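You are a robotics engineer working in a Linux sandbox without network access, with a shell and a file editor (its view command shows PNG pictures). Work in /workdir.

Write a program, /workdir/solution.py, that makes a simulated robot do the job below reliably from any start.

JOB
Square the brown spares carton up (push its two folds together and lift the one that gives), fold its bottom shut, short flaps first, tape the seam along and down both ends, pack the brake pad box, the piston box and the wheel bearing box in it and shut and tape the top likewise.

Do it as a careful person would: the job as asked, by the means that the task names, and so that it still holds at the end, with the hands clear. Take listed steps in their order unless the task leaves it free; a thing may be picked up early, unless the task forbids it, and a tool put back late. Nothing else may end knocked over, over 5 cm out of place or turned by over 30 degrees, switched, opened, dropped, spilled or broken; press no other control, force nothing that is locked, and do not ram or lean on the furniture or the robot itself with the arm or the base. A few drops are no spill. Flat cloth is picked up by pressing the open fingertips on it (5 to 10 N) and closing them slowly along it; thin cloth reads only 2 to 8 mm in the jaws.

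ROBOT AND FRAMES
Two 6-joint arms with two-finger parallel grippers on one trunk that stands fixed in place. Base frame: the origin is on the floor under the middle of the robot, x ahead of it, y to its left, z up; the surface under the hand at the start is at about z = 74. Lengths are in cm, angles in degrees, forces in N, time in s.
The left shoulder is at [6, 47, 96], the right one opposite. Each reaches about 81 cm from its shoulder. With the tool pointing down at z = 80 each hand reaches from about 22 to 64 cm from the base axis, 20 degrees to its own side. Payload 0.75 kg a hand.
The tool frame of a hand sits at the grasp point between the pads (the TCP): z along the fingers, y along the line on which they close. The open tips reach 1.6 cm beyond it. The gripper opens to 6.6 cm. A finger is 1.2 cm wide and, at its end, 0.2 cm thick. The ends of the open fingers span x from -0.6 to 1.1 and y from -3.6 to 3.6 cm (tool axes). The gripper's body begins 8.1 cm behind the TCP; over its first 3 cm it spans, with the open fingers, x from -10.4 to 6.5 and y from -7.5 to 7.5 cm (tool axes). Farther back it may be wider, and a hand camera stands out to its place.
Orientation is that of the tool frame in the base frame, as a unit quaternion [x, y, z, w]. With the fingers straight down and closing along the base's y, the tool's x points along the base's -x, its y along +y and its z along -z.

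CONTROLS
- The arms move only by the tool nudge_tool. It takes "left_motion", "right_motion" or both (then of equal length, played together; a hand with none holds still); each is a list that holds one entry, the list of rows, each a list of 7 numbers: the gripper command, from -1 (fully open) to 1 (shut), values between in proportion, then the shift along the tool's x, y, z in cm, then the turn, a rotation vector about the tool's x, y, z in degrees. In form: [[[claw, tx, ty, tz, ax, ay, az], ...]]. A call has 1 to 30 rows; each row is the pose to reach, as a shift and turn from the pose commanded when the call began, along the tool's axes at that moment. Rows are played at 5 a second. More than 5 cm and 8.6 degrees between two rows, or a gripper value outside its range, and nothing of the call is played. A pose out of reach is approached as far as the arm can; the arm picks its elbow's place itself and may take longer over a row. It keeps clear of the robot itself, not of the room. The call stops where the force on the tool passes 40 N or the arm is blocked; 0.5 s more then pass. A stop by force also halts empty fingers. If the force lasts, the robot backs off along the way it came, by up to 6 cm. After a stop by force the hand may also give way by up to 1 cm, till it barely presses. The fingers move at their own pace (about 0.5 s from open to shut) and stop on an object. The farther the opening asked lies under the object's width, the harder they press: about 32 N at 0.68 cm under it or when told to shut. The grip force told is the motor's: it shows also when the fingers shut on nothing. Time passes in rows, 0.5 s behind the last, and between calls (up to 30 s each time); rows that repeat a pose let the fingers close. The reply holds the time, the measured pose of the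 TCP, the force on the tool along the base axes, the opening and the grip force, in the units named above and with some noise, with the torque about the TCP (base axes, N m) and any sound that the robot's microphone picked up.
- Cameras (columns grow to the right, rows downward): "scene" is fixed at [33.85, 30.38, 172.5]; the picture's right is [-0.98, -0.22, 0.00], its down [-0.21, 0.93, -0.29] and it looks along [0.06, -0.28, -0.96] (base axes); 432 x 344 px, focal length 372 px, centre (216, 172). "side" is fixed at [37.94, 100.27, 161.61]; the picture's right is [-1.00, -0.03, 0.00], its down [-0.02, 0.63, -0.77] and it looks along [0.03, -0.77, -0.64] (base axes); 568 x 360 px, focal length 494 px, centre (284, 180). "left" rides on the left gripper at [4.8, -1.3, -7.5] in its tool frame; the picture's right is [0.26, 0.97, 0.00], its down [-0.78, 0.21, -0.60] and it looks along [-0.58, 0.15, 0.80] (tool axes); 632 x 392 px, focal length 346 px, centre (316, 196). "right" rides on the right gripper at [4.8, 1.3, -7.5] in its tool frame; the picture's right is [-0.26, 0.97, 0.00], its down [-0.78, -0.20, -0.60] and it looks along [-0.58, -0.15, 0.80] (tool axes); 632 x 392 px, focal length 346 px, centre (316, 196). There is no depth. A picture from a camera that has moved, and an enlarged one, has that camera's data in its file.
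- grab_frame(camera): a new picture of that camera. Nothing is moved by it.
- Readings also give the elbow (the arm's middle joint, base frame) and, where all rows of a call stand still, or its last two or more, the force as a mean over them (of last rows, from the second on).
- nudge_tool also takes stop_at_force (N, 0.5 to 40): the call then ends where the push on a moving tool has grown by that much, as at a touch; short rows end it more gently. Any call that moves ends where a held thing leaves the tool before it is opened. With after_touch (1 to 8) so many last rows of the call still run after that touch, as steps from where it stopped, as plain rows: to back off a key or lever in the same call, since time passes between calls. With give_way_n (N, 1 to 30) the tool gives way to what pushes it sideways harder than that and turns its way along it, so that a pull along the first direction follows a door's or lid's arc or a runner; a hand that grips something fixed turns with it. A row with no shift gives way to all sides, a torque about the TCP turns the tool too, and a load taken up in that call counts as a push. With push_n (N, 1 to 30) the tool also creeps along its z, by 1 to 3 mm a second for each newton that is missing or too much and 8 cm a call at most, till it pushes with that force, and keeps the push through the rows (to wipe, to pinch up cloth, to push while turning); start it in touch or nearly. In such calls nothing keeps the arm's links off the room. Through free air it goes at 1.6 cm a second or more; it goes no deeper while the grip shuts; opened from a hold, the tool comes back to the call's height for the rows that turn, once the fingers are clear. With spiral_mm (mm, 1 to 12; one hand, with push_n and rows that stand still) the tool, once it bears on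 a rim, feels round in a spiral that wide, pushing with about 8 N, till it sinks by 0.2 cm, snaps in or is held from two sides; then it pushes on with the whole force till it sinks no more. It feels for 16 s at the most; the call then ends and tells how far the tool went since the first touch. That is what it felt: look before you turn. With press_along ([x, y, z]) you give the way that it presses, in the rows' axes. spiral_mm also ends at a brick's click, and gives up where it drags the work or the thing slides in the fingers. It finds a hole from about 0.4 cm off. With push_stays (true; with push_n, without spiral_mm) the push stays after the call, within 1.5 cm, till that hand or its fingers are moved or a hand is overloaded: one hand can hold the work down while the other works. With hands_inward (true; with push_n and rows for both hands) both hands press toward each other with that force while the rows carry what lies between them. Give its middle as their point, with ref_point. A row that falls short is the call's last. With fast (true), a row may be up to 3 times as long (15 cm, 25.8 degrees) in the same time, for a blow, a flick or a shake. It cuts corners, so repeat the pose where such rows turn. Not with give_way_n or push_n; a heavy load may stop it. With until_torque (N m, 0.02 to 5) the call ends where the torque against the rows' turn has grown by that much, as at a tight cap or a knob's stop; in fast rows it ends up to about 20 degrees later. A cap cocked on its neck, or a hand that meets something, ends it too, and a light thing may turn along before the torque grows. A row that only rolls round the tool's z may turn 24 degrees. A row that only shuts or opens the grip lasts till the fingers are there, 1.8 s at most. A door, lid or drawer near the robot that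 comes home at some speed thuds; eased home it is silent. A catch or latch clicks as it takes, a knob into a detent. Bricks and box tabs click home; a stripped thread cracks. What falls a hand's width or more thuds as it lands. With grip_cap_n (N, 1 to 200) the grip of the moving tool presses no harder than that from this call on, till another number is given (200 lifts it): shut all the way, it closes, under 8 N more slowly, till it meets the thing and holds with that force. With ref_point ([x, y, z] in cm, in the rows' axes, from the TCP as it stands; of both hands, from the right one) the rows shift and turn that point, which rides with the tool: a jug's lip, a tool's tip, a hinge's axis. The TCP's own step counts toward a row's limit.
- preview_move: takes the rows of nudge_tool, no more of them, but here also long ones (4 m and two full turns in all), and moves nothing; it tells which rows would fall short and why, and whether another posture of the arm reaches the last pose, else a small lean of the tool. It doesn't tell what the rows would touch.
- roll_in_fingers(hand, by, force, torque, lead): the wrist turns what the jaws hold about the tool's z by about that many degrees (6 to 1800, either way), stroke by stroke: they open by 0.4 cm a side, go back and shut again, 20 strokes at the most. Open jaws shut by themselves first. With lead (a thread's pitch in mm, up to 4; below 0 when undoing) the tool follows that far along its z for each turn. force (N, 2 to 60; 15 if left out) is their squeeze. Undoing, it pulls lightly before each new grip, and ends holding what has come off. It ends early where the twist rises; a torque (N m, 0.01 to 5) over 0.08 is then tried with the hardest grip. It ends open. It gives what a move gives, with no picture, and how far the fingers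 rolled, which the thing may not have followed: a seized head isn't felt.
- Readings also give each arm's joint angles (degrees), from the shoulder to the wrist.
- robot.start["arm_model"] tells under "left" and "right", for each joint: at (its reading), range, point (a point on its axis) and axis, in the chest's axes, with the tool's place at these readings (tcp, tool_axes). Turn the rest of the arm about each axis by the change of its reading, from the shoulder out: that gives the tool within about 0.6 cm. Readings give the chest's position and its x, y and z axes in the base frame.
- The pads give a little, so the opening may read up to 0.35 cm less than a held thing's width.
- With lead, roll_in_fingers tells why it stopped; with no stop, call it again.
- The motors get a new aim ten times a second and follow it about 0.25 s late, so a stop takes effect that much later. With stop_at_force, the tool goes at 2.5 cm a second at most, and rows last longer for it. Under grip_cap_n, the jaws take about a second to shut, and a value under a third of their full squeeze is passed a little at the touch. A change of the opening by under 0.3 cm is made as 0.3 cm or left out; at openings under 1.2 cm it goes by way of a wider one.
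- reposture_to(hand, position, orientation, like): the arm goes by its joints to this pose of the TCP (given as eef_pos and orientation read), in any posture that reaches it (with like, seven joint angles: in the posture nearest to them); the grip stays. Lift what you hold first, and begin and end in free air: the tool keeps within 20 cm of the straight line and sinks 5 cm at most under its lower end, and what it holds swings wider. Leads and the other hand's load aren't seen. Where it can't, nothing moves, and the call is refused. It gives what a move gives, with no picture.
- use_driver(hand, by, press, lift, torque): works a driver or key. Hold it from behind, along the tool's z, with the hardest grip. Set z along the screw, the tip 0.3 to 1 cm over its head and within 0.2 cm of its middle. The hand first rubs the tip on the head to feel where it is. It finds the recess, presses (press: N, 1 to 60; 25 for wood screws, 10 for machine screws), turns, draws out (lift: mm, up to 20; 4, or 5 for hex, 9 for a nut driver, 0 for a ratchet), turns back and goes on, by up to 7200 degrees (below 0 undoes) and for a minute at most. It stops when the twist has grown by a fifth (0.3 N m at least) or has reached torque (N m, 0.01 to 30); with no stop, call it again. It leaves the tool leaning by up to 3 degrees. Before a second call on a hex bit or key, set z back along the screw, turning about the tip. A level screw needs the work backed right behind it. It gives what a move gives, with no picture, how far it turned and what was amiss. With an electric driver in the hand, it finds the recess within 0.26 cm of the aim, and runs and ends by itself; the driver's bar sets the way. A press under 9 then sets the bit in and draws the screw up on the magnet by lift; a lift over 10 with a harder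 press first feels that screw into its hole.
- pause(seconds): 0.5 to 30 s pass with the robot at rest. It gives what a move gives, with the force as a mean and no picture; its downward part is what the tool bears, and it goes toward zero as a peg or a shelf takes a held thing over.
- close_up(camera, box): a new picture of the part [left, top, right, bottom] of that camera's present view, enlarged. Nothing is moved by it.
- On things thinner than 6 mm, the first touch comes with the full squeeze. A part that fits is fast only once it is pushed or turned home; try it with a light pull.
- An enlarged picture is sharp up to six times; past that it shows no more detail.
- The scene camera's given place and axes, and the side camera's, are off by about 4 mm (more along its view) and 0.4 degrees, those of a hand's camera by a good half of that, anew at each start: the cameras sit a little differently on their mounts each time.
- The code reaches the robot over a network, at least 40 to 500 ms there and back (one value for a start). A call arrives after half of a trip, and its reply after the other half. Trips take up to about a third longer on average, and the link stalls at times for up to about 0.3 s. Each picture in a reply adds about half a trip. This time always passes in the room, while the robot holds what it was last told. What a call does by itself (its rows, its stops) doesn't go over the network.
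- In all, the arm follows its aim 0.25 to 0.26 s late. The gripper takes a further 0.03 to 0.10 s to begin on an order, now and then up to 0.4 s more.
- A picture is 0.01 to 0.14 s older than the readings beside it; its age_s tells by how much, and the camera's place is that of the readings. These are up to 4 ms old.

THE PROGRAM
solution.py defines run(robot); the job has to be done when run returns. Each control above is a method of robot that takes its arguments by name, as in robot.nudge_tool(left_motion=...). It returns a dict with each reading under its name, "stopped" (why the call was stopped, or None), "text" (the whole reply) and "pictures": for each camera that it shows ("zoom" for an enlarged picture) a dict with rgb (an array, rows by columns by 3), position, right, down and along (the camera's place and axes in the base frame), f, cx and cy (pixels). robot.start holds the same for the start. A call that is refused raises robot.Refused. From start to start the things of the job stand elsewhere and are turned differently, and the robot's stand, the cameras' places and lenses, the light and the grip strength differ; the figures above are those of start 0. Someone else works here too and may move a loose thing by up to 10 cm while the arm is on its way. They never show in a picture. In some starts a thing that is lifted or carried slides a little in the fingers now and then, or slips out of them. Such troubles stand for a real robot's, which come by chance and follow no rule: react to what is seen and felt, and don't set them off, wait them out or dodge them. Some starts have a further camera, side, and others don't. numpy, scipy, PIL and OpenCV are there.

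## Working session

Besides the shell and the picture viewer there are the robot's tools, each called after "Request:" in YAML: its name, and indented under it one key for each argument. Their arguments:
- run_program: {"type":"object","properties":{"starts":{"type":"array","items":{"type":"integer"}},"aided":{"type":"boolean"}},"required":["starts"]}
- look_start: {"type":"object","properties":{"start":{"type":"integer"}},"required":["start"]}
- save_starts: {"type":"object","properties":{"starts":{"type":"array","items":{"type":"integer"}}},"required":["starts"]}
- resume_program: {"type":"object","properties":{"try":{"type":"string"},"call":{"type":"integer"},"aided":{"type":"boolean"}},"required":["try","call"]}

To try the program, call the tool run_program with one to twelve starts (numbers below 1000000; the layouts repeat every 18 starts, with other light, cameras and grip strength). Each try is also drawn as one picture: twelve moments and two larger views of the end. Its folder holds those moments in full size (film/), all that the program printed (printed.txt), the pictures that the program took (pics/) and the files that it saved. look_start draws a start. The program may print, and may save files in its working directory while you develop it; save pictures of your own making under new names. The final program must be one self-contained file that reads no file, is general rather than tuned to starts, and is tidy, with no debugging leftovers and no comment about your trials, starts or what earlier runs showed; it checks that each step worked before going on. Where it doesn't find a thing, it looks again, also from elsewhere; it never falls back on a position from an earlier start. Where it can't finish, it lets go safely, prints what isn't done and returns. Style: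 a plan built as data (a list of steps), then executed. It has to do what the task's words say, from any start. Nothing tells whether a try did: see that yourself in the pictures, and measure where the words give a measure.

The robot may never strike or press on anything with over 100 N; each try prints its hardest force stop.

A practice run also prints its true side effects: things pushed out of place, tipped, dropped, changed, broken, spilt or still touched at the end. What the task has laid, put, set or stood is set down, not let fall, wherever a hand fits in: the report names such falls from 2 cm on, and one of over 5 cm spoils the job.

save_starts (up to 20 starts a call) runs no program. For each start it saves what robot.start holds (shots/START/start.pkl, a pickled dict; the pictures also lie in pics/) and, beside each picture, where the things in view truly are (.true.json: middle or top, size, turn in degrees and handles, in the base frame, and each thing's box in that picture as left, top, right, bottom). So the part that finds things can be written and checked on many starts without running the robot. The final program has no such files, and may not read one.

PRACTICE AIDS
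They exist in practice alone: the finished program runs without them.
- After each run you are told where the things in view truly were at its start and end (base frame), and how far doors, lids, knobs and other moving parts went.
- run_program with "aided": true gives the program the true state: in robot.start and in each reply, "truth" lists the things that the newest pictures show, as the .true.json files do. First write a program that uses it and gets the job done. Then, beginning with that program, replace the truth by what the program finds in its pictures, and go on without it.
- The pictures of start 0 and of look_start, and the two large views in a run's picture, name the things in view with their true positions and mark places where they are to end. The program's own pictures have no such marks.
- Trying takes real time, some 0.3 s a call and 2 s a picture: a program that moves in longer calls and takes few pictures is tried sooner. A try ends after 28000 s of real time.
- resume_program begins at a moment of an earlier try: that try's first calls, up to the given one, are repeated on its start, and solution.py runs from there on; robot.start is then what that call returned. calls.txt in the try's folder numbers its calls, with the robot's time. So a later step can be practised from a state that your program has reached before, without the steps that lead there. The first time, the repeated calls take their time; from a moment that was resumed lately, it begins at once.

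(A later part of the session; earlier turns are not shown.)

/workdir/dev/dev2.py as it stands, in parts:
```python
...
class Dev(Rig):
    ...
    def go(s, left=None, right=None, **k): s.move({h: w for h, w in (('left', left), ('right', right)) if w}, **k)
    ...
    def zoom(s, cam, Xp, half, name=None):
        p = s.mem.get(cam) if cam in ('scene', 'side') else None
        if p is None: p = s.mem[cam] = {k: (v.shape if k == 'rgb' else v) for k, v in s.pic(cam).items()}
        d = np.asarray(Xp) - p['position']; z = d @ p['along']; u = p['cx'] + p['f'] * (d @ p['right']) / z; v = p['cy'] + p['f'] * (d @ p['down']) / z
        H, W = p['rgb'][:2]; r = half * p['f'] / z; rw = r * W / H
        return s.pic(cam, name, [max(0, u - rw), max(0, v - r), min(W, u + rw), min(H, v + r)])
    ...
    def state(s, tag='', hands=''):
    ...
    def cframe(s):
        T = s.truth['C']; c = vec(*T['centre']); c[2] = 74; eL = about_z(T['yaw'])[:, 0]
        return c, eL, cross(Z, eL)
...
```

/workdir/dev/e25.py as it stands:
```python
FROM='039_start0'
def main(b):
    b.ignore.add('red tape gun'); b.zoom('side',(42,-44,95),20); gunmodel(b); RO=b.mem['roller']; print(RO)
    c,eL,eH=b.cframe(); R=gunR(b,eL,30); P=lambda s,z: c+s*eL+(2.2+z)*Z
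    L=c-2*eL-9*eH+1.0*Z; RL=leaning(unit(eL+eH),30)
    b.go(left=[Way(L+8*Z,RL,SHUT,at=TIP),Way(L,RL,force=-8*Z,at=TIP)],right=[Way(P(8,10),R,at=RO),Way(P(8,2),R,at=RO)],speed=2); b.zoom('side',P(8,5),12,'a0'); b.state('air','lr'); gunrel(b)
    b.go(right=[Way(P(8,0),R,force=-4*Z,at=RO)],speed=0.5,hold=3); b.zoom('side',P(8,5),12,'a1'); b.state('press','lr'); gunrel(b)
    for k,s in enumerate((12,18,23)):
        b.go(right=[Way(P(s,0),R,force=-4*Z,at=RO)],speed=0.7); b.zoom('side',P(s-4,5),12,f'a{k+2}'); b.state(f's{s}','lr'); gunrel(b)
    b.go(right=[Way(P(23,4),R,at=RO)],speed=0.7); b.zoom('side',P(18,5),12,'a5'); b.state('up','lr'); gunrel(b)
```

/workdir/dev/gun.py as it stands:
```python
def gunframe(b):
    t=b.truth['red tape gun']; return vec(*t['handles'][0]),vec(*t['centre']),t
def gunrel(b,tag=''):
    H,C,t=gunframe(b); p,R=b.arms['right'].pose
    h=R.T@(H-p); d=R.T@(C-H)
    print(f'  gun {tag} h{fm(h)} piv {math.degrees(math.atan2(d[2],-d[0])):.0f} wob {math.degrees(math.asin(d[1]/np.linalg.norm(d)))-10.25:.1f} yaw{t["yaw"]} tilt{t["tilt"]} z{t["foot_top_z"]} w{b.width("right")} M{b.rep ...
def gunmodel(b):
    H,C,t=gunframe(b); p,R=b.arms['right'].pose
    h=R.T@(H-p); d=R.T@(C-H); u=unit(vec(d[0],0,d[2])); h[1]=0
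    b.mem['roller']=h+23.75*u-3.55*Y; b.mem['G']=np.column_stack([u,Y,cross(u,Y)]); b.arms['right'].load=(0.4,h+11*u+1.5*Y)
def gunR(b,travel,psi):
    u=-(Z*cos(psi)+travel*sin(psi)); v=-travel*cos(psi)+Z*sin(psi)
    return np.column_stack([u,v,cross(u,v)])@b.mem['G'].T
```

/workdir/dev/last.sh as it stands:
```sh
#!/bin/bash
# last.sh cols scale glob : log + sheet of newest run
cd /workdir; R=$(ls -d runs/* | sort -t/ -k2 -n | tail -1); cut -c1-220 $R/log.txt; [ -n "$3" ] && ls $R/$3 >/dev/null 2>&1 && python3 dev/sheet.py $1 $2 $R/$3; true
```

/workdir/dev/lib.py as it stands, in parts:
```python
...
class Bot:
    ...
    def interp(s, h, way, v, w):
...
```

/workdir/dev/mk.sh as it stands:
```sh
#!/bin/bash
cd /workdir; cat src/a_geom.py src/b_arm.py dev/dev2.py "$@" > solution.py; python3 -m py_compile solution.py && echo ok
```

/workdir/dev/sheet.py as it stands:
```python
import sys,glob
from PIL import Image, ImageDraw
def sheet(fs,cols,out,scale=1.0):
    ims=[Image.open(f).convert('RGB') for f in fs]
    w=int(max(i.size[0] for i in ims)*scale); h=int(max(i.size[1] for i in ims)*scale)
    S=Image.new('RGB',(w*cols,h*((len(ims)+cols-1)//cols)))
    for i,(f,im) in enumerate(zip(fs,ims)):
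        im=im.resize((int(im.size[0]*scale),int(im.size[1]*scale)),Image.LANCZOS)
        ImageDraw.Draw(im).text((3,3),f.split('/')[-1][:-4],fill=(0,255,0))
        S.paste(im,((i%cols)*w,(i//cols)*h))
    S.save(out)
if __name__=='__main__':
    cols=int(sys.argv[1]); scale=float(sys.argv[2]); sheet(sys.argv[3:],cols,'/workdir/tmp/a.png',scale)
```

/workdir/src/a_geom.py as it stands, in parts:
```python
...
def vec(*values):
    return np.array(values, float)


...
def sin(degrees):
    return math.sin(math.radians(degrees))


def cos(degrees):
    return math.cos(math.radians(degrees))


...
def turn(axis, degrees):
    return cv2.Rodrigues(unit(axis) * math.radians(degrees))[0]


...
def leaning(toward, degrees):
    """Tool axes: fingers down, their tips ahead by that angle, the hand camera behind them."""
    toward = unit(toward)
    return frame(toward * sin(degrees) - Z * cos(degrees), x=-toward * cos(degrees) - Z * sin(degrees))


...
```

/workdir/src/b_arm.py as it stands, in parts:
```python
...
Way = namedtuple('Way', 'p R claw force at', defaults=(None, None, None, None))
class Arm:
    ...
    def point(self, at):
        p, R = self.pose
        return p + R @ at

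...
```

Request:
resume_program:
  try: "039_start0"
  call: 31
  aided: true

```text
start 0: the program ran to its end; ended at 76 s after 13 calls; force stops 0; side effects: spares carton left bottom is still touched; spares gun is still touched; picture: runs/040_start0/film.png
truly, at the start (base frame, cm): brown spares carton middle [44.7, -6.8, 74.2], turned -95.0 degrees; brake pad box middle [35.7, 30.8, 75.5], turned -66.0 degrees; brown spares carton inside top [40.2, -6.5, 81.8], turned -95.0 degrees; piston box middle [56.8, 17.9, 76.6], turned -100.0 degrees; wheel bearing box middle [49.8, 30.1, 75.4], turned -20.0 degrees; brown spares carton left bottom flap middle [36.5, -3.1, 74.8], turned to 0.0 degrees (shut 90.0, open 0.0); brown spares carton front bottom flap middle [35.8, -6.1, 74.2], turned to 0.0 degrees (shut 90.0, open 0.0); brown spares carton left wall middle [44.9, -3.8, 74.8], turned to 2.0 degrees (shut 90.0, open 0.0); brown spares carton back bottom flap middle [34.5, -21.0, 75.1], turned to 0.0 degrees (shut 90.0, open 0.0); brown spares carton back wall middle [43.3, -21.8, 75.1], turned to 178.0 degrees (shut 90.0, open 0.0); brown spares carton left top flap middle [53.4, -4.6, 74.8], turned to 0.0 degrees (shut 90.0, open 0.0); brown spares carton front top flap middle [53.5, -7.6, 74.2], turned to 0.0 degrees (shut 90.0, open 0.0); brown spares carton back top flap middle [52.2, -22.6, 75.1], turned to 0.0 degrees (shut 90.0, open 0.0); leaflet middle [71.5, -12.5, 87.3], turned -109.0 degrees
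truly, at the end (base frame, cm): brown spares carton middle [45.0, -7.3, 74.2], turned -95.0 degrees; brake pad box middle [35.7, 30.8, 75.5], turned -66.0 degrees; brown spares carton inside top [40.5, -7.0, 81.8], turned -95.0 degrees; piston box middle [56.8, 17.9, 76.6], turned -100.0 degrees; wheel bearing box middle [49.8, 30.1, 75.4], turned -20.0 degrees; brown spares carton left bottom flap middle [36.7, -3.6, 74.8], turned to 0.5 degrees (shut 90.0, open 0.0); brown spares carton front bottom flap middle [36.1, -6.6, 74.2], turned to -0.0 degrees (shut 90.0, open 0.0); brown spares carton left wall middle [45.2, -4.3, 74.8], turned to 2.0 degrees (shut 90.0, open 0.0); red tape gun middle [42.5, -32.5, 95.5], turned 85.0 degrees; brown spares carton back bottom flap middle [34.9, -21.5, 75.1], turned to 0.0 degrees (shut 90.0, open 0.0); brown spares carton left top flap middle [53.7, -5.0, 74.8], turned to 0.0 degrees (shut 90.0, open 0.0); brown spares carton front top flap middle [53.8, -8.1, 74.2], turned to 0.0 degrees (shut 90.0, open 0.0); brown spares carton back wall middle [43.7, -22.3, 75.1], turned to 178.0 degrees (shut 90.0, open 0.0); brown spares carton right wall middle [43.5, -25.3, 74.4], turned to 2.0 degrees (shut 90.0, open 0.0); brown spares carton back top flap middle [52.6, -23.0, 75.1], turned to -0.0 degrees (shut 90.0, open 0.0); brown spares carton right top flap middle [52.0, -26.0, 74.4], turned to -0.0 degrees (shut 90.0, open 0.0)
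truly, parts that move: brown spares carton left bottom flap turns from 90 (shut) to 0 (open) degrees: 0 at the start, 0 to 0.5 on the way, 0.5 at the end; brown spares carton front bottom flap turns from 90 (shut) to 0 (open) degrees: 0 at the start, 0 to 0 on the way, -0 at the end; brown spares carton left wall turns from 90 (shut) to 0 (open) degrees: 2 at the start, 2 to 2 on the way, 2 at the end; brown spares carton back bottom flap turns from 90 (shut) to 0 (open) degrees: 0 at the start, 0 to 0 on the way, 0 at the end; brown spares carton back wall turns from 90 (shut) to 0 (open) degrees: 178 at the start, 178 to 178 on the way, 178 at the end; brown spares carton left top flap turns from 90 (shut) to 0 (open) degrees: 0 at the start, 0 to 0 on the way, 0 at the end; brown spares carton front top flap turns from 90 (shut) to 0 (open) degrees: 0 at the start, 0 to 0 on the way, 0 at the end; brown spares carton back top flap turns from 90 (shut) to 0 (open) degrees: 0 at the start, 0 to 0 on the way, -0 at the end
```

```bash
cd /workdir && dev/last.sh 3 0.7 'a*.png'
```

```text
resumed 53.1 53.1
[ 1.22 -3.55 24.48]
[60.2] air C(44.9 -7.2 74.2) y-95 t0 W(2.0) b(0 nan 0 0) t(0 0 0 0) |l(35.8 -3.8 74.9) e(-0.1 0.2 -0.1) F(-5 8 17) |r(44.3 -14.8 78.6) e(0.3 0.0 0.4) F(1 0 -2)
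  gun  h(0.1 -0.0 0.8) piv 92 wob 0.2 yaw85.0 tilt90 z[77.3, 110.1] w2.18 M[-0.43, 0.1, 0.06]
[63.4] press C(44.9 -7.3 74.2) y-95 t0 W(2.0) b(0 nan 0 0) t(0 0 0 0) |l(35.8 -3.8 74.9) e(-0.1 0.2 -0.1) F(-4 8 17) |r(44.1 -14.8 76.0) e(0.1 -0.0 -0.2) F(0 0 1)
  gun  h(0.1 0.0 0.6) piv 92 wob 0.3 yaw85.0 tilt90 z[74.8, 107.7] w2.18 M[0.01, -0.13, 0.01]
[66.1] s12 C(44.9 -7.3 74.2) y-95 t0 W(2.0) b(0 nan 0 0) t(0 0 0 0) |l(35.8 -3.8 74.9) e(-0.1 0.2 -0.1) F(-5 9 16) |r(43.7 -18.6 76.0) e(0.0 0.1 -0.2) F(5 2 -1)
  gun  h(0.1 -0.0 0.6) piv 92 wob 0.2 yaw86.0 tilt90 z[74.8, 107.7] w2.18 M[0.07, -0.2, -0.07]
[69.5] s18 C(45.0 -7.3 74.2) y-95 t0 W(2.0) b(0 nan 0 0) t(0 0 0 0) |l(35.8 -3.8 74.9) e(-0.1 0.2 -0.1) F(-3 6 16) |r(43.0 -24.8 76.1) e(-0.1 -0.0 -0.1) F(5 1 -3)
  gun  h(0.2 0.0 0.7) piv 93 wob -0.2 yaw86.0 tilt91 z[74.8, 107.7] w2.18 M[-0.11, -0.18, -0.05]
[72.7] s23 C(45.0 -7.3 74.2) y-95 t0 W(2.0) b(0 nan 0 0) t(0 0 0 0) |l(35.8 -3.8 74.9) e(-0.1 0.2 -0.1) F(-4 7 18) |r(42.5 -29.7 76.0) e(-0.2 0.0 -0.2) F(6 2 -2)
  gun  h(0.3 0.1 0.6) piv 92 wob -0.4 yaw86.0 tilt91 z[74.8, 107.7] w2.18 M[-0.04, -0.16, -0.08]
[75.5] up C(45.0 -7.3 74.2) y-95 t0 W(2.0) b(0 nan 0 0) t(0 0 0 0) |l(35.8 -3.9 74.9) e(-0.1 0.2 -0.1) F(-4 7 15) |r(42.8 -29.8 80.3) e(0.1 -0.1 0.1) F(2 1 -8)
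  gun  h(0.2 0.0 0.7) piv 93 wob 0.2 yaw85.0 tilt90 z[79.0, 111.9] w2.18 M[-0.27, -0.11, -0.06]
```

View /workdir/tmp/a.png

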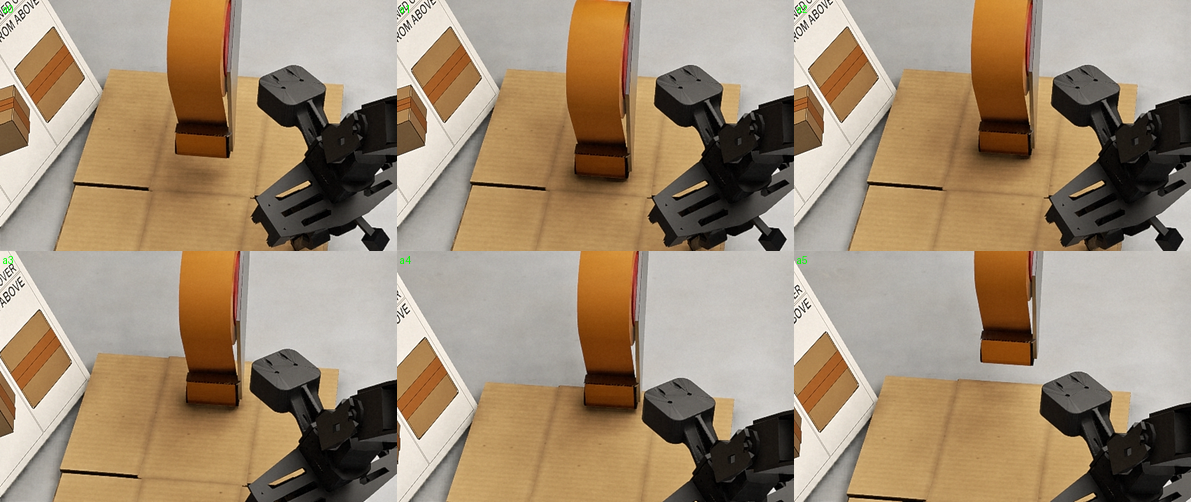

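View /workdir/cal/canon.png

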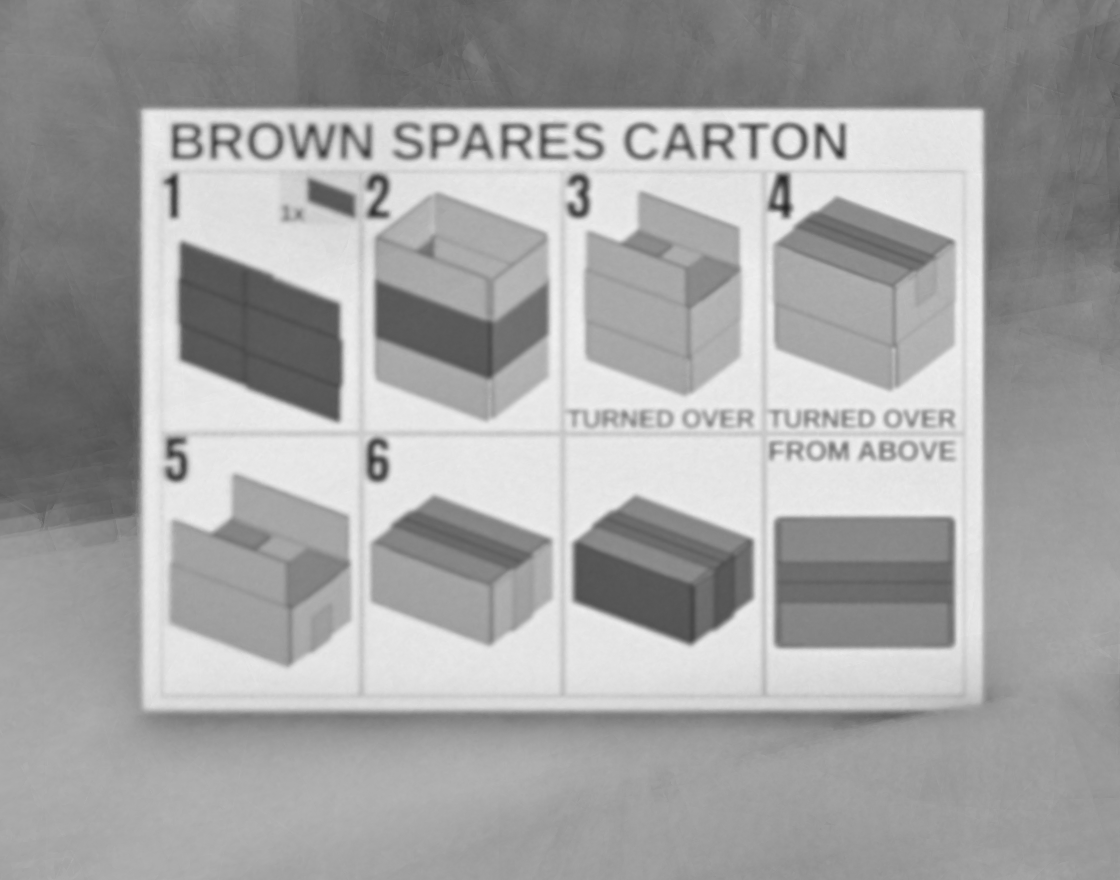

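```bash
cd /workdir; grep -n "" runs/040_start0/calls.txt | sed -n '31,40p' | tr '\n' ';'; cat > dev/e26.py <<'EOF'
FROM='040_start0'
def main(b):
    b.ignore.add('red tape gun'); RO=b.mem['roller']
    c,eL,eH=b.cframe(); P=lambda s,z: c+s*eL+(2.2+z)*Z
    for k,(psi,f,tl) in enumerate([(30,12,-3),(55,9,-3),(0,12,-3),(-25,10,-3)]):
        R=turn(eL,tl)@gunR(b,eL,psi); s0=11 if psi>0 else 19
        b.go(right=[Way(P(s0,2),R,at=RO)],speed=2)
        b.go(right=[Way(P(s0,0),R,force=-f*Z,at=RO)],speed=0.5,hold=8); b.state('press','r')
        b.go(right=[Way(P(s0+5,0),R,force=-f*Z,at=RO)],speed=0.4); b.zoom('side',P(s0+3,2),6,f'a{k}'); b.state(f'psi{psi}','r'); gunrel(b)
        b.go(right=[Way(P(s0+5,2),R,at=RO)],speed=1)
EOF
dev/mk.sh dev/gun.py dev/e26.py
```

```text
31:31 53.1 s nudge_tool;32:32 53.5 s close_up;33:33 60.2 s nudge_tool;34:34 60.6 s close_up;35:35 63.4 s nudge_tool;36:36 63.8 s close_up;37:37 66.1 s nudge_tool;38:38 66.5 s close_up;39:39 69.5 s nudge_tool;40:40 69.9 s close_up;ok
```

Request:
resume_program:
  try: "040_start0"
  call: 33
  aided: true

```text
start 0: the program ran to its end; ended at 95 s after 15 calls; force stops 0; side effects: spares carton left bottom is still touched; spares gun is still touched; picture: runs/041_start0/film.png
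truly, at the start (base frame, cm): brown spares carton middle [44.7, -6.8, 74.2], turned -95.0 degrees; brake pad box middle [35.7, 30.8, 75.5], turned -66.0 degrees; brown spares carton inside top [40.2, -6.5, 81.8], turned -95.0 degrees; piston box middle [56.8, 17.9, 76.6], turned -100.0 degrees; wheel bearing box middle [49.8, 30.1, 75.4], turned -20.0 degrees; brown spares carton left bottom flap middle [36.5, -3.1, 74.8], turned to 0.0 degrees (shut 90.0, open 0.0); brown spares carton front bottom flap middle [35.8, -6.1, 74.2], turned to 0.0 degrees (shut 90.0, open 0.0); brown spares carton left wall middle [44.9, -3.8, 74.8], turned to 2.0 degrees (shut 90.0, open 0.0); brown spares carton back bottom flap middle [34.5, -21.0, 75.1], turned to 0.0 degrees (shut 90.0, open 0.0); brown spares carton back wall middle [43.3, -21.8, 75.1], turned to 178.0 degrees (shut 90.0, open 0.0); brown spares carton left top flap middle [53.4, -4.6, 74.8], turned to 0.0 degrees (shut 90.0, open 0.0); brown spares carton front top flap middle [53.5, -7.6, 74.2], turned to 0.0 degrees (shut 90.0, open 0.0); brown spares carton back top flap middle [52.2, -22.6, 75.1], turned to 0.0 degrees (shut 90.0, open 0.0); leaflet middle [71.5, -12.5, 87.3], turned -109.0 degrees
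truly, at the end (base frame, cm): brown spares carton middle [45.0, -7.4, 74.2], turned -95.0 degrees; brake pad box middle [35.7, 30.8, 75.5], turned -66.0 degrees; brown spares carton inside top [40.6, -7.0, 81.8], turned -95.0 degrees; piston box middle [56.8, 17.9, 76.6], turned -100.0 degrees; wheel bearing box middle [49.8, 30.1, 75.4], turned -20.0 degrees; brown spares carton left bottom flap middle [36.8, -3.7, 74.8], turned to 0.5 degrees (shut 90.0, open 0.0); brown spares carton front bottom flap middle [36.1, -6.7, 74.2], turned to -0.0 degrees (shut 90.0, open 0.0); brown spares carton left wall middle [45.2, -4.4, 74.8], turned to 2.0 degrees (shut 90.0, open 0.0); red tape gun middle [44.5, -26.4, 93.0], turned -118.0 degrees; brown spares carton back bottom flap middle [34.9, -21.6, 75.1], turned to 0.0 degrees (shut 90.0, open 0.0); brown spares carton left top flap middle [53.7, -5.1, 74.8], turned to 0.0 degrees (shut 90.0, open 0.0); brown spares carton front top flap middle [53.9, -8.1, 74.2], turned to 0.0 degrees (shut 90.0, open 0.0); brown spares carton back wall middle [43.8, -22.3, 75.1], turned to 178.0 degrees (shut 90.0, open 0.0); brown spares carton back top flap middle [52.6, -23.1, 75.1], turned to -0.1 degrees (shut 90.0, open 0.0); leaflet middle [71.5, -12.5, 87.3], turned -109.0 degrees
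truly, parts that move: brown spares carton left bottom flap turns from 90 (shut) to 0 (open) degrees: 0 at the start, 0 to 0.5 on the way, 0.5 at the end; brown spares carton front bottom flap turns from 90 (shut) to 0 (open) degrees: 0 at the start, 0 to 0 on the way, -0 at the end; brown spares carton left wall turns from 90 (shut) to 0 (open) degrees: 2 at the start, 2 to 2 on the way, 2 at the end; brown spares carton back bottom flap turns from 90 (shut) to 0 (open) degrees: 0 at the start, 0 to 0 on the way, 0 at the end; brown spares carton back wall turns from 90 (shut) to 0 (open) degrees: 178 at the start, 178 to 178 on the way, 178 at the end; brown spares carton left top flap turns from 90 (shut) to 0 (open) degrees: 0 at the start, 0 to 0 on the way, 0 at the end; brown spares carton front top flap turns from 90 (shut) to 0 (open) degrees: 0 at the start, 0 to 0 on the way, 0 at the end; brown spares carton back top flap turns from 90 (shut) to 0 (open) degrees: 0 at the start, -0.1 to 0 on the way, -0.1 at the end
```

```bash
cd /workdir && dev/last.sh 2 0.8 'a*.png'
```

```text
resumed 60.2 60.2
[65.2] press C(44.9 -7.3 74.2) y-95 t0 W(2.0) b(0 nan 0 0) t(0 0 0 0) |r(44.0 -18.4 75.6) e(0.0 -0.3 -0.6) F(1 -1 11)
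[68.7] psi30 C(44.9 -7.3 74.2) y-95 t0 W(2.0) b(0 nan 0 0) t(0 0 0 0) |r(42.9 -23.2 75.1) e(-0.6 -0.1 -1.1) F(4 3 3)
  gun  h(0.3 -0.1 0.6) piv 91 wob 6.1 yaw89.0 tilt93 z[74.7, 107.2] w2.26 M[0.6, -0.22, -0.07]
[76.9] press C(45.0 -7.3 74.2) y-95 t0 W(2.0) b(0 nan 0 0) t(0 0 0 0) |r(43.8 -18.5 75.5) e(-0.1 -0.4 -0.7) F(0 -1 4)
[80.4] psi55 C(45.0 -7.3 74.2) y-95 t0 W(2.0) b(0 nan 0 0) t(0 0 0 0) |r(43.2 -23.4 75.4) e(-0.3 -0.3 -0.8) F(-5 2 1)
  gun  h(0.3 0.0 0.7) piv 91 wob 2.5 yaw85.0 tilt92 z[74.7, 102.3] w2.18 M[0.43, -0.23, -0.16]
[89.6] press C(45.0 -7.4 74.2) y-95 t0 W(2.0) b(0 nan 0 0) t(0 0 0 0) |r(43.0 -25.7 76.0) e(-0.2 0.4 -0.2) F(1 3 14)
[93.1] psi0 C(45.0 -7.4 74.2) y-95 t0 W(2.0) b(0 nan 0 0) t(0 0 0 0) |r(42.7 -30.8 76.0) e(-0.1 0.3 -0.2) F(4 3 9)
  gun  h(0.2 -0.1 0.7) piv 90 wob -2.3 yaw-123.0 tilt91 z[74.7, 106.1] w2.18 M[-0.29, 0.02, -0.04]
TROUBLE the right arm cannot reach [ 43. -27.  78.] , line 455, 
```

View /workdir/tmp/a.png

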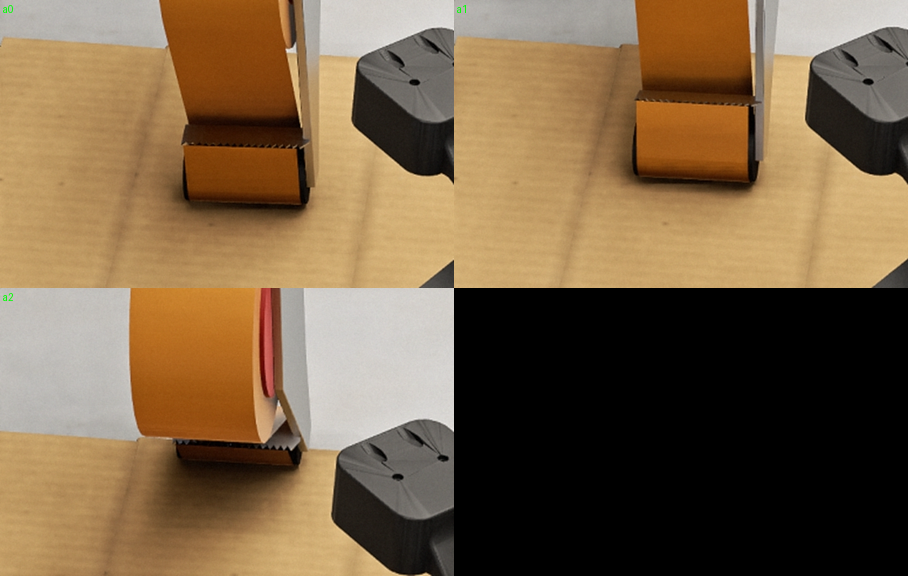

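```bash
cd /workdir; cat > dev/e26.py <<'EOF'
FROM='040_start0'
def main(b):
    b.ignore.add('red tape gun'); RO=b.mem['roller']
    c,eL,eH=b.cframe(); P=lambda h,z: c-3*eL+h*eH+(1.95+z)*Z
    b.go(left=[Way(vec(34,5,90),None),Way(vec(34,30,92),None)],right=[Way(P(0,8)+10*eL,gunR(b,eL,30),at=RO)])
    R=gunR(b,-eH,25)
    b.go(right=[Way(P(1,5),R,at=RO)],speed=3)
    b.go(right=[Way(P(1,1),R,at=RO),Way(P(1,0),R,force=-7*Z,at=RO)],speed=0.7,hold=6); b.state('press','r')
    for k,h in enumerate((-3,-7,-11)):
        b.go(right=[Way(P(h,0),R,force=-7*Z,at=RO)],speed=0.4); b.zoom('side',P(h+3,2),8,f'a{k}'); b.state(f'h{h}','r'); gunrel(b)
    b.go(right=[Way(P(h,3),R,at=RO)],speed=1); b.zoom('side',P(h+3,2),8,f'a4')
EOF
dev/mk.sh dev/gun.py dev/e26.py
```

```text
ok
```

Request:
resume_program:
  try: "040_start0"
  call: 33
  aided: true

```text
start 0: the program ran to its end; ended at 80 s after 7 calls; force stops 0; side effects: spares gun is still touched; picture: runs/042_start0/film.png
truly, at the start (base frame, cm): brown spares carton middle [44.7, -6.8, 74.2], turned -95.0 degrees; brake pad box middle [35.7, 30.8, 75.5], turned -66.0 degrees; brown spares carton inside top [40.2, -6.5, 81.8], turned -95.0 degrees; piston box middle [56.8, 17.9, 76.6], turned -100.0 degrees; wheel bearing box middle [49.8, 30.1, 75.4], turned -20.0 degrees; brown spares carton left bottom flap middle [36.5, -3.1, 74.8], turned to 0.0 degrees (shut 90.0, open 0.0); brown spares carton front bottom flap middle [35.8, -6.1, 74.2], turned to 0.0 degrees (shut 90.0, open 0.0); brown spares carton left wall middle [44.9, -3.8, 74.8], turned to 2.0 degrees (shut 90.0, open 0.0); brown spares carton back bottom flap middle [34.5, -21.0, 75.1], turned to 0.0 degrees (shut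 90.0, open 0.0); brown spares carton back wall middle [43.3, -21.8, 75.1], turned to 178.0 degrees (shut 90.0, open 0.0); brown spares carton left top flap middle [53.4, -4.6, 74.8], turned to 0.0 degrees (shut 90.0, open 0.0); brown spares carton front top flap middle [53.5, -7.6, 74.2], turned to 0.0 degrees (shut 90.0, open 0.0); brown spares carton back top flap middle [52.2, -22.6, 75.1], turned to 0.0 degrees (shut 90.0, open 0.0); leaflet middle [71.5, -12.5, 87.3], turned -109.0 degrees
truly, at the end (base frame, cm): brown spares carton middle [44.3, -6.4, 74.2], turned -96.0 degrees; brake pad box middle [35.7, 30.8, 75.5], turned -66.0 degrees; brown spares carton inside top [39.9, -5.9, 81.8], turned -96.0 degrees; piston box middle [56.8, 17.9, 76.6], turned -100.0 degrees; wheel bearing box middle [49.8, 30.1, 75.4], turned -20.0 degrees; red tape gun middle [37.1, -4.3, 91.2], turned -5.0 degrees; brown spares carton left bottom flap middle [36.2, -2.5, 74.8], turned to 0.4 degrees (shut 90.0, open 0.0); brown spares carton front bottom flap middle [35.5, -5.4, 74.2], turned to -0.0 degrees (shut 90.0, open 0.0); brown spares carton left wall middle [44.6, -3.4, 74.8], turned to 2.0 degrees (shut 90.0, open 0.0); brown spares carton back bottom flap middle [33.9, -20.4, 75.1], turned to 0.0 degrees (shut 90.0, open 0.0); brown spares carton back wall middle [42.8, -21.3, 75.1], turned to 178.0 degrees (shut 90.0, open 0.0); brown spares carton left top flap middle [53.1, -4.2, 74.8], turned to 0.0 degrees (shut 90.0, open 0.0); brown spares carton front top flap middle [53.2, -7.3, 74.2], turned to 0.0 degrees (shut 90.0, open 0.0); brown spares carton back top flap middle [51.6, -22.2, 75.1], turned to -0.0 degrees (shut 90.0, open 0.0); leaflet middle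 [71.5, -12.5, 87.3], turned -109.0 degrees
truly, parts that move: brown spares carton left bottom flap turns from 90 (shut) to 0 (open) degrees: 0 at the start, 0 to 0.5 on the way, 0.4 at the end; brown spares carton front bottom flap turns from 90 (shut) to 0 (open) degrees: 0 at the start, 0 to 0 on the way, -0 at the end; brown spares carton left wall turns from 90 (shut) to 0 (open) degrees: 2 at the start, 2 to 2 on the way, 2 at the end; brown spares carton back bottom flap turns from 90 (shut) to 0 (open) degrees: 0 at the start, 0 to 0 on the way, 0 at the end; brown spares carton back wall turns from 90 (shut) to 0 (open) degrees: 178 at the start, 178 to 178 on the way, 178 at the end; brown spares carton left top flap turns from 90 (shut) to 0 (open) degrees: 0 at the start, 0 to 0 on the way, 0 at the end; brown spares carton front top flap turns from 90 (shut) to 0 (open) degrees: 0 at the start, 0 to 0 on the way, 0 at the end; brown spares carton back top flap turns from 90 (shut) to 0 (open) degrees: 0 at the start, 0 to 0 on the way, -0 at the end
```

```bash
cd /workdir && dev/last.sh 2 0.8 'a*.png'
```

```text
resumed 60.2 60.2
[72.1] press C(44.3 -6.4 74.2) y-96 t0 W(2.0) b(0 nan 0 0) t(0 0 0 0) |r(45.8 -4.4 75.8) e(-0.3 -0.1 -0.1) F(3 6 4)
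[75.2] h-3 C(44.3 -6.4 74.2) y-96 t0 W(2.0) b(0 nan 0 0) t(0 0 0 0) |r(42.6 -4.2 75.7) e(0.4 -0.2 -0.2) F(4 8 3)
  gun  h(-0.3 -0.0 0.5) piv 92 wob 0.6 yaw-5.0 tilt90 z[74.7, 107.8] w2.18 M[0.05, -0.36, 0.06]
[79.0] h-7 C(44.3 -6.4 74.2) y-96 t0 W(2.0) b(0 nan 0 0) t(0 0 0 0) |r(38.6 -4.1 75.7) e(0.4 -0.5 -0.2) F(4 8 3)
  gun  h(-0.3 -0.1 0.5) piv 93 wob 1.1 yaw-5.0 tilt90 z[74.7, 107.8] w2.18 M[0.05, -0.34, 0.1]
TROUBLE the right arm cannot reach [35. -3. 76.] , line 458, 
```

View /workdir/tmp/a.png

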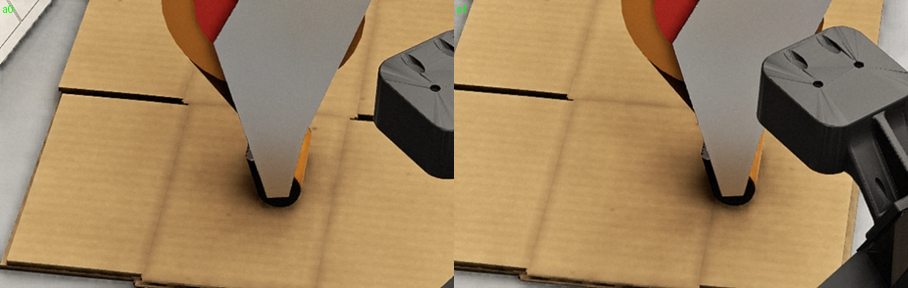

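```bash
cd /workdir; cat > dev/e23.py <<'EOF'
FROM='036_start0'
LEAD=vec(0,0,1.7); TRAIL=vec(1,0,1.7)
def main(b):
    b.zoom('scene',(44,-12,80),25); c,eL,eH=b.cframe(); A=c-10.5*eL; B=c+10.5*eL
    def ways(th,f):
        aA=np.interp(th,[20,90],[22,40]); aC=np.interp(th,[20,90,140],[15,30,40])
        return Way(A+(sin(aA)-0.25)*Z-0.3*sin(th)*eL,leaning(eL,aA),force=-1.5*Z+f*eL,at=LEAD),Way(B+15*(cos(th)*eL+sin(th)*Z)+0.1*eL+np.interp(th,[10,60,90],[-0.35,-0.35,0])*Z,leaning(-eL,aC),force=-f*eL,at=LEAD)
    def arc(ths,fs,**k):
        w=[ways(t,f) for t,f in zip(ths,fs)]; b.go(left=[x[0] for x in w],right=[x[1] for x in w],**k)
    def look(tag): b.zoom('side',c+8*Z,18,tag); b.state(tag,'lr')
    arc([12,16,22,30,40],[10,10,9,8,6],speed=0.8); look('a040')
    arc([50,60,70,80,88],[5,4,3,2,1],speed=1.5); look('a090')
    c,eL,eH=b.cframe(); B=c+10.5*eL
    b.go(left=[Way(A-8*eL+4*Z,None,at=LEAD),Way(A-18*eL+22*Z-5*eH,None,at=LEAD)],right=[ways(88,1)[1]])
    def top(th,v=3,up=0): return Way(B+15*(cos(th)*eL+sin(th)*Z)+(0.6+up)*Z,leaning(-eL,np.interp(th,[90,150],[30,40])),force=-v*Z,at=LEAD)
    for m in (125,145,165):
        b.go(right=[top(t) for t in np.linspace(95,m,6)],speed=1.5,hold=3); look(f'b{m}a')
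        b.go(right=[top(t) for t in np.linspace(m,90,6)],speed=1.5); b.state('','r')
        b.go(right=[top(90,0,2)],speed=1,hold=5); look(f'b{m}b'); w=b.truth['C left wall']['now']
        if abs(w-90)>20: break
        B=b.cframe()[0]+10.5*eL
        b.go(right=[top(w,0,2),top(w)],speed=1)
EOF
dev/mk.sh dev/e23.py; sed -i 's/for m in (125,145,165)/for m in (140,165)/' dev/e23.py; dev/mk.sh dev/e23.py
```

```text
ok
ok
```

Request:
resume_program:
  try: "036_start0"
  call: 32
  aided: true

```text
start 0: the program ran to its end; ended at 76 s after 11 calls; force stops 0; side effects: spares gun was pushed out of place; picture: runs/043_start0/film.png
truly, at the start (base frame, cm): brown spares carton middle [44.7, -6.8, 74.2], turned -95.0 degrees; brake pad box middle [35.7, 30.8, 75.5], turned -66.0 degrees; brown spares carton inside top [40.2, -6.5, 81.8], turned -95.0 degrees; piston box middle [56.8, 17.9, 76.6], turned -100.0 degrees; wheel bearing box middle [49.8, 30.1, 75.4], turned -20.0 degrees; brown spares carton left bottom flap middle [36.5, -3.1, 74.8], turned to 0.0 degrees (shut 90.0, open 0.0); brown spares carton front bottom flap middle [35.8, -6.1, 74.2], turned to 0.0 degrees (shut 90.0, open 0.0); brown spares carton left wall middle [44.9, -3.8, 74.8], turned to 2.0 degrees (shut 90.0, open 0.0); brown spares carton back bottom flap middle [34.5, -21.0, 75.1], turned to 0.0 degrees (shut 90.0, open 0.0); brown spares carton back wall middle [43.3, -21.8, 75.1], turned to 178.0 degrees (shut 90.0, open 0.0); brown spares carton left top flap middle [53.4, -4.6, 74.8], turned to 0.0 degrees (shut 90.0, open 0.0); brown spares carton front top flap middle [53.5, -7.6, 74.2], turned to 0.0 degrees (shut 90.0, open 0.0); brown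 spares carton back top flap middle [52.2, -22.6, 75.1], turned to 0.0 degrees (shut 90.0, open 0.0); leaflet middle [71.5, -12.5, 87.3], turned -109.0 degrees
truly, at the end (base frame, cm): brown spares carton middle [45.3, -1.1, 74.2], turned -98.0 degrees; brake pad box middle [35.7, 30.8, 75.5], turned -66.0 degrees; brown spares carton inside top [40.9, -0.5, 81.8], turned -98.0 degrees; piston box middle [56.8, 17.9, 76.6], turned -100.0 degrees; wheel bearing box middle [49.8, 30.1, 75.4], turned -20.0 degrees; brown spares carton back wall middle [43.5, -13.7, 82.5], turned to 148.0 degrees (shut 90.0, open 0.0); brown spares carton back top flap middle [52.3, -15.0, 82.5], turned to 0.0 degrees (shut 90.0, open 0.0); brown spares carton back bottom flap middle [34.7, -12.4, 82.5], turned to 0.0 degrees (shut 90.0, open 0.0); brown spares carton right bottom flap middle [34.5, -16.7, 78.2], turned to -0.0 degrees (shut 90.0, open 0.0); brown spares carton left wall middle [45.9, 3.1, 78.5], turned to 32.0 degrees (shut 90.0, open 0.0); brown spares carton front top flap middle [54.1, -2.4, 74.2], turned to 0.2 degrees (shut 90.0, open 0.0); brown spares carton front bottom flap middle [36.5, 0.1, 74.2], turned to 0.0 degrees (shut 90.0, open 0.0); brown spares carton left top flap middle [54.3, 1.9, 78.5], turned to 0.0 degrees (shut 90.0, open 0.0); brown spares carton left bottom flap middle [37.5, 4.3, 78.5], turned to 0.0 degrees (shut 90.0, open 0.0); leaflet middle [71.5, -12.5, 87.3], turned -109.0 degrees; red tape gun middle [44.1, -58.2, 76.9], turned 0.0 degrees
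truly, parts that move: brown spares carton left bottom flap turns from 90 (shut) to 0 (open) degrees: 0 at the start, 0 to 0 on the way, 0 at the end; brown spares carton front bottom flap turns from 90 (shut) to 0 (open) degrees: 0 at the start, 0 to 0 on the way, 0 at the end; brown spares carton left wall turns from 90 (shut) to 0 (open) degrees: 2 at the start, 2 to 87.6 on the way, 32 at the end; brown spares carton back bottom flap turns from 90 (shut) to 0 (open) degrees: 0 at the start, 0 to 0 on the way, 0 at the end; brown spares carton back wall turns from 90 (shut) to 0 (open) degrees: 178 at the start, 92.4 to 178 on the way, 148 at the end; brown spares carton left top flap turns from 90 (shut) to 0 (open) degrees: 0 at the start, 0 to 0 on the way, 0 at the end; brown spares carton front top flap turns from 90 (shut) to 0 (open) degrees: 0 at the start, 0 to 0.2 on the way, 0.2 at the end; brown spares carton back top flap turns from 90 (shut) to 0 (open) degrees: 0 at the start, 0 to 0 on the way, 0 at the end
```

```bash
cd /workdir && dev/last.sh 3 0.6 '[ab]*.png'
```

```text
resumed 53.6 53.6
[57.7] a040 C(44.5 -6.9 74.3) y-96 t1 W(41.7) b(0 0 0 0) t(0 0 0 0) |l(45.8 3.7 74.2) e(-0.0 0.0 0.0) F(7 2 -2) |r(42.6 -28.8 83.8) e(0.3 0.1 0.5) F(0 -7 0)
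[61.2] a090 C(44.6 -6.5 74.5) y-97 t1 W(87.6) b(0 0 0 0) t(0 0 0 0) |l(46.0 4.2 74.4) e(0.2 0.4 0.0) F(1 2 1) |r(43.9 -18.2 89.1) e(0.3 -0.2 0.1) F(-5 -4 1)
[69.0] b140a C(45.3 -1.1 74.2) y-98 t0 W(32.0) b(0 0 0 0) t(0 0 0 0) |l(42.9 22.2 96.3) e(-0.1 0.2 0.3) F(1 0 -2) |r(44.5 -5.8 83.6) e(-0.2 -0.2 -0.7) F(-4 -3 1)
[72.8]  C(45.3 -1.1 74.2) y-98 t0 W(32.0) b(0 0 0 0) t(0 0 0 0) |r(43.2 -17.0 88.9) e(-0.2 -0.0 -0.7) F(4 4 -2)
[75.0] b140b C(45.3 -1.1 74.2) y-98 t0 W(32.0) b(0 0 0 0) t(0 0 0 0) |l(43.0 22.2 96.4) e(-0.0 0.2 0.4) F(2 -1 -1) |r(43.3 -17.0 91.6) e(0.0 -0.1 -0.0) F(0 0 -3)
```

```bash
cd /workdir; sed -n '33,38p' runs/043_start0/calls.txt | tr '\n' ';'; cat > dev/e27.py <<'EOF'
FROM='043_start0'
LEAD=vec(0,0,1.7); TRAIL=vec(1,0,1.7)
def main(b):
    b.zoom('scene',(44,-12,80),25); c,eL,eH=b.cframe(); A=c-10.5*eL; B=c+10.5*eL
    def look(tag): b.zoom('side',c+8*Z,18,tag); b.state(tag,'lr')
    def top(th,v=3,up=0,f=0): return Way(B+15*(cos(th)*eL+sin(th)*Z)+(0.3+up)*Z,leaning(-eL,np.interp(th,[90,150],[30,40])),force=-v*Z-f*eL,at=LEAD)
    L=b.arms['left'].point(LEAD); L[2]=74.55
    b.go(left=[Way(L,leaning(eL,54),force=1*eL,at=LEAD)],right=[top(88,5,0,1)],spin=3); look('a0')
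    for th in (94,100,106):
        b.go(right=[top(th,5,0,1)],speed=0.7,hold=1); look(f'a{th:03d}')
EOF
dev/mk.sh dev/e27.py
```

```text
33 54.0 s close_up;34 57.7 s nudge_tool;35 58.0 s close_up;36 61.2 s nudge_tool;37 61.6 s close_up;38 65.1 s nudge_tool;ok
```

Request:
resume_program:
  try: "043_start0"
  call: 36
  aided: true

```text
start 0: the program ran to its end; ended at 72 s after 9 calls; force stops 0; side effects: spares gun was pushed out of place; spares carton right is still touched; spares carton left is still touched; picture: runs/044_start0/film.png
truly, at the start (base frame, cm): brown spares carton middle [44.7, -6.8, 74.2], turned -95.0 degrees; brake pad box middle [35.7, 30.8, 75.5], turned -66.0 degrees; brown spares carton inside top [40.2, -6.5, 81.8], turned -95.0 degrees; piston box middle [56.8, 17.9, 76.6], turned -100.0 degrees; wheel bearing box middle [49.8, 30.1, 75.4], turned -20.0 degrees; brown spares carton left bottom flap middle [36.5, -3.1, 74.8], turned to 0.0 degrees (shut 90.0, open 0.0); brown spares carton front bottom flap middle [35.8, -6.1, 74.2], turned to 0.0 degrees (shut 90.0, open 0.0); brown spares carton left wall middle [44.9, -3.8, 74.8], turned to 2.0 degrees (shut 90.0, open 0.0); brown spares carton back bottom flap middle [34.5, -21.0, 75.1], turned to 0.0 degrees (shut 90.0, open 0.0); brown spares carton back wall middle [43.3, -21.8, 75.1], turned to 178.0 degrees (shut 90.0, open 0.0); brown spares carton left top flap middle [53.4, -4.6, 74.8], turned to 0.0 degrees (shut 90.0, open 0.0); brown spares carton front top flap middle [53.5, -7.6, 74.2], turned to 0.0 degrees (shut 90.0, open 0.0); brown spares carton back top flap middle [52.2, -22.6, 75.1], turned to 0.0 degrees (shut 90.0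, open 0.0); leaflet middle [71.5, -12.5, 87.3], turned -109.0 degrees
truly, at the end (base frame, cm): brown spares carton middle [44.7, -6.4, 74.6], turned -98.0 degrees; brake pad box middle [35.7, 30.8, 75.5], turned -66.0 degrees; piston box middle [56.8, 17.9, 76.6], turned -100.0 degrees; wheel bearing box middle [49.8, 30.1, 75.4], turned -20.0 degrees; brown spares carton left wall middle [46.4, 5.9, 82.5], turned to 106.3 degrees (shut 90.0, open 0.0); brown spares carton right wall middle [43.5, -15.2, 81.7], turned to 106.3 degrees (shut 90.0, open 0.0); brown spares carton left bottom flap middle [38.0, 7.1, 82.5], turned to 0.0 degrees (shut 90.0, open 0.0); brown spares carton left top flap middle [54.8, 4.8, 82.5], turned to 0.0 degrees (shut 90.0, open 0.0); brown spares carton back wall middle [45.2, -2.8, 89.5], turned to 73.7 degrees (shut 90.0, open 0.0); brown spares carton right top flap middle [51.9, -16.3, 81.7], turned to -0.0 degrees (shut 90.0, open 0.0); brown spares carton right bottom flap middle [35.1, -14.1, 81.7], turned to -0.0 degrees (shut 90.0, open 0.0); brown spares carton back top flap middle [54.0, -4.0, 89.5], turned to 0.0 degrees (shut 90.0, open 0.0); brown spares carton back bottom flap middle [36.4, -1.6, 89.5], turned to 0.0 degrees (shut 90.0, open 0.0); brown spares carton front bottom flap middle [35.9, -5.2, 74.6], turned to 0.0 degrees (shut 90.0, open 0.0); brown spares carton front top flap middle [53.5, -7.6, 74.6], turned to 0.0 degrees (shut 90.0, open 0.0); leaflet middle [71.5, -12.5, 87.3], turned -109.0 degrees
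truly, parts that move: brown spares carton left bottom flap turns from 90 (shut) to 0 (open) degrees: 0 at the start, 0 to 0 on the way, 0 at the end; brown spares carton front bottom flap turns from 90 (shut) to 0 (open) degrees: 0 at the start, 0 to 0 on the way, 0 at the end; brown spares carton left wall turns from 90 (shut) to 0 (open) degrees: 2 at the start, 2 to 106.3 on the way, 106.3 at the end; brown spares carton back bottom flap turns from 90 (shut) to 0 (open) degrees: 0 at the start, 0 to 0 on the way, 0 at the end; brown spares carton back wall turns from 90 (shut) to 0 (open) degrees: 178 at the start, 73.7 to 178 on the way, 73.7 at the end; brown spares carton left top flap turns from 90 (shut) to 0 (open) degrees: 0 at the start, 0 to 0 on the way, 0 at the end; brown spares carton front top flap turns from 90 (shut) to 0 (open) degrees: 0 at the start, 0 to 0 on the way, 0 at the end; brown spares carton back top flap turns from 90 (shut) to 0 (open) degrees: 0 at the start, 0 to 0 on the way, 0 at the end
```

```bash
cd /workdir && dev/last.sh 2 0.7 '[ab]*.png'
```

```text
resumed 61.2 61.2
[63.8] a0 C(44.5 -6.5 74.5) y-97 t2 W(88.4) b(0 0 0 0) t(0 0 0 0) |l(46.0 4.2 74.6) e(-0.0 0.0 0.0) F(0 1 2) |r(43.5 -17.9 89.1) e(0.3 -0.5 -0.2) F(6 1 5)
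[66.2] a094 C(44.5 -6.4 74.5) y-97 t2 W(94.8) b(0 0 0 0) t(0 0 0 0) |l(46.0 4.2 74.6) e(-0.0 0.0 0.0) F(0 0 3) |r(43.7 -16.3 89.1) e(0.3 -0.4 -0.2) F(-2 -4 7)
[68.6] a100 C(44.5 -6.5 74.5) y-97 t2 W(101.4) b(0 0 0 0) t(0 0 0 0) |l(46.0 4.2 74.6) e(-0.0 0.0 0.0) F(0 1 4) |r(43.9 -14.6 89.0) e(0.2 -0.3 -0.1) F(-2 -2 6)
[71.0] a106 C(44.7 -6.4 74.6) y-98 t2 W(106.3) b(0 0 0 0) t(0 0 0 0) |l(46.5 4.7 74.6) e(0.5 0.5 0.0) F(0 4 3) |r(44.1 -13.4 88.7) e(0.3 -0.6 -0.0) F(-5 -7 11)
```

```bash
cd /workdir && sed -n '37,46p' runs/044_start0/calls.txt | tr '\n' ';'; cat > dev/e27.py <<'EOF'
FROM='044_start0'
LEAD=vec(0,0,1.7); TRAIL=vec(1,0,1.7)
def main(b):
    b.zoom('scene',(44,-12,80),25); c,eL,eH=b.cframe(); A=c-10.5*eL; B=c+10.5*eL
    def look(tag): b.zoom('side',c+8*Z,18,tag); b.state(tag,'lr')
    def top(th,v=5,up=0,f=0): return Way(B+15*(cos(th)*eL+sin(th)*Z)+(0.2+up)*Z,leaning(-eL,np.interp(th,[90,150],[30,40])),force=-v*Z-f*eL,at=LEAD)
    b.go(left=[Way(A-8*eL+4*Z,None,at=LEAD),Way(A-20*eL+22*Z-5*eH,leaning(eL,30),at=LEAD)],right=[top(100,7)]); look('a')
    c,eL,eH=b.cframe(); A=c-10.5*eL; B=c+10.5*eL
    for m in (135,160):
        b.go(right=[top(t) for t in np.linspace(105,m,6)],speed=1.5,hold=3); look(f'b{m}a')
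        b.go(right=[top(t) for t in np.linspace(m,92,6)],speed=1.5); look(f'b{m}b')
        b.go(right=[top(92,0,2)],speed=1,hold=5); look(f'b{m}c'); w=b.truth['C left wall']['now']
        if abs(w-90)>25: break
        B=b.cframe()[0]+10.5*eL
        b.go(right=[top(w,0,2),top(w)],speed=1)
EOF
dev/mk.sh dev/e27.py
```

```text
37 61.6 s close_up;38 63.8 s nudge_tool;39 64.2 s close_up;40 66.2 s nudge_tool;41 66.6 s close_up;42 68.6 s nudge_tool;43 69.0 s close_up;44 71.0 s nudge_tool;45 71.3 s close_up;ok
```

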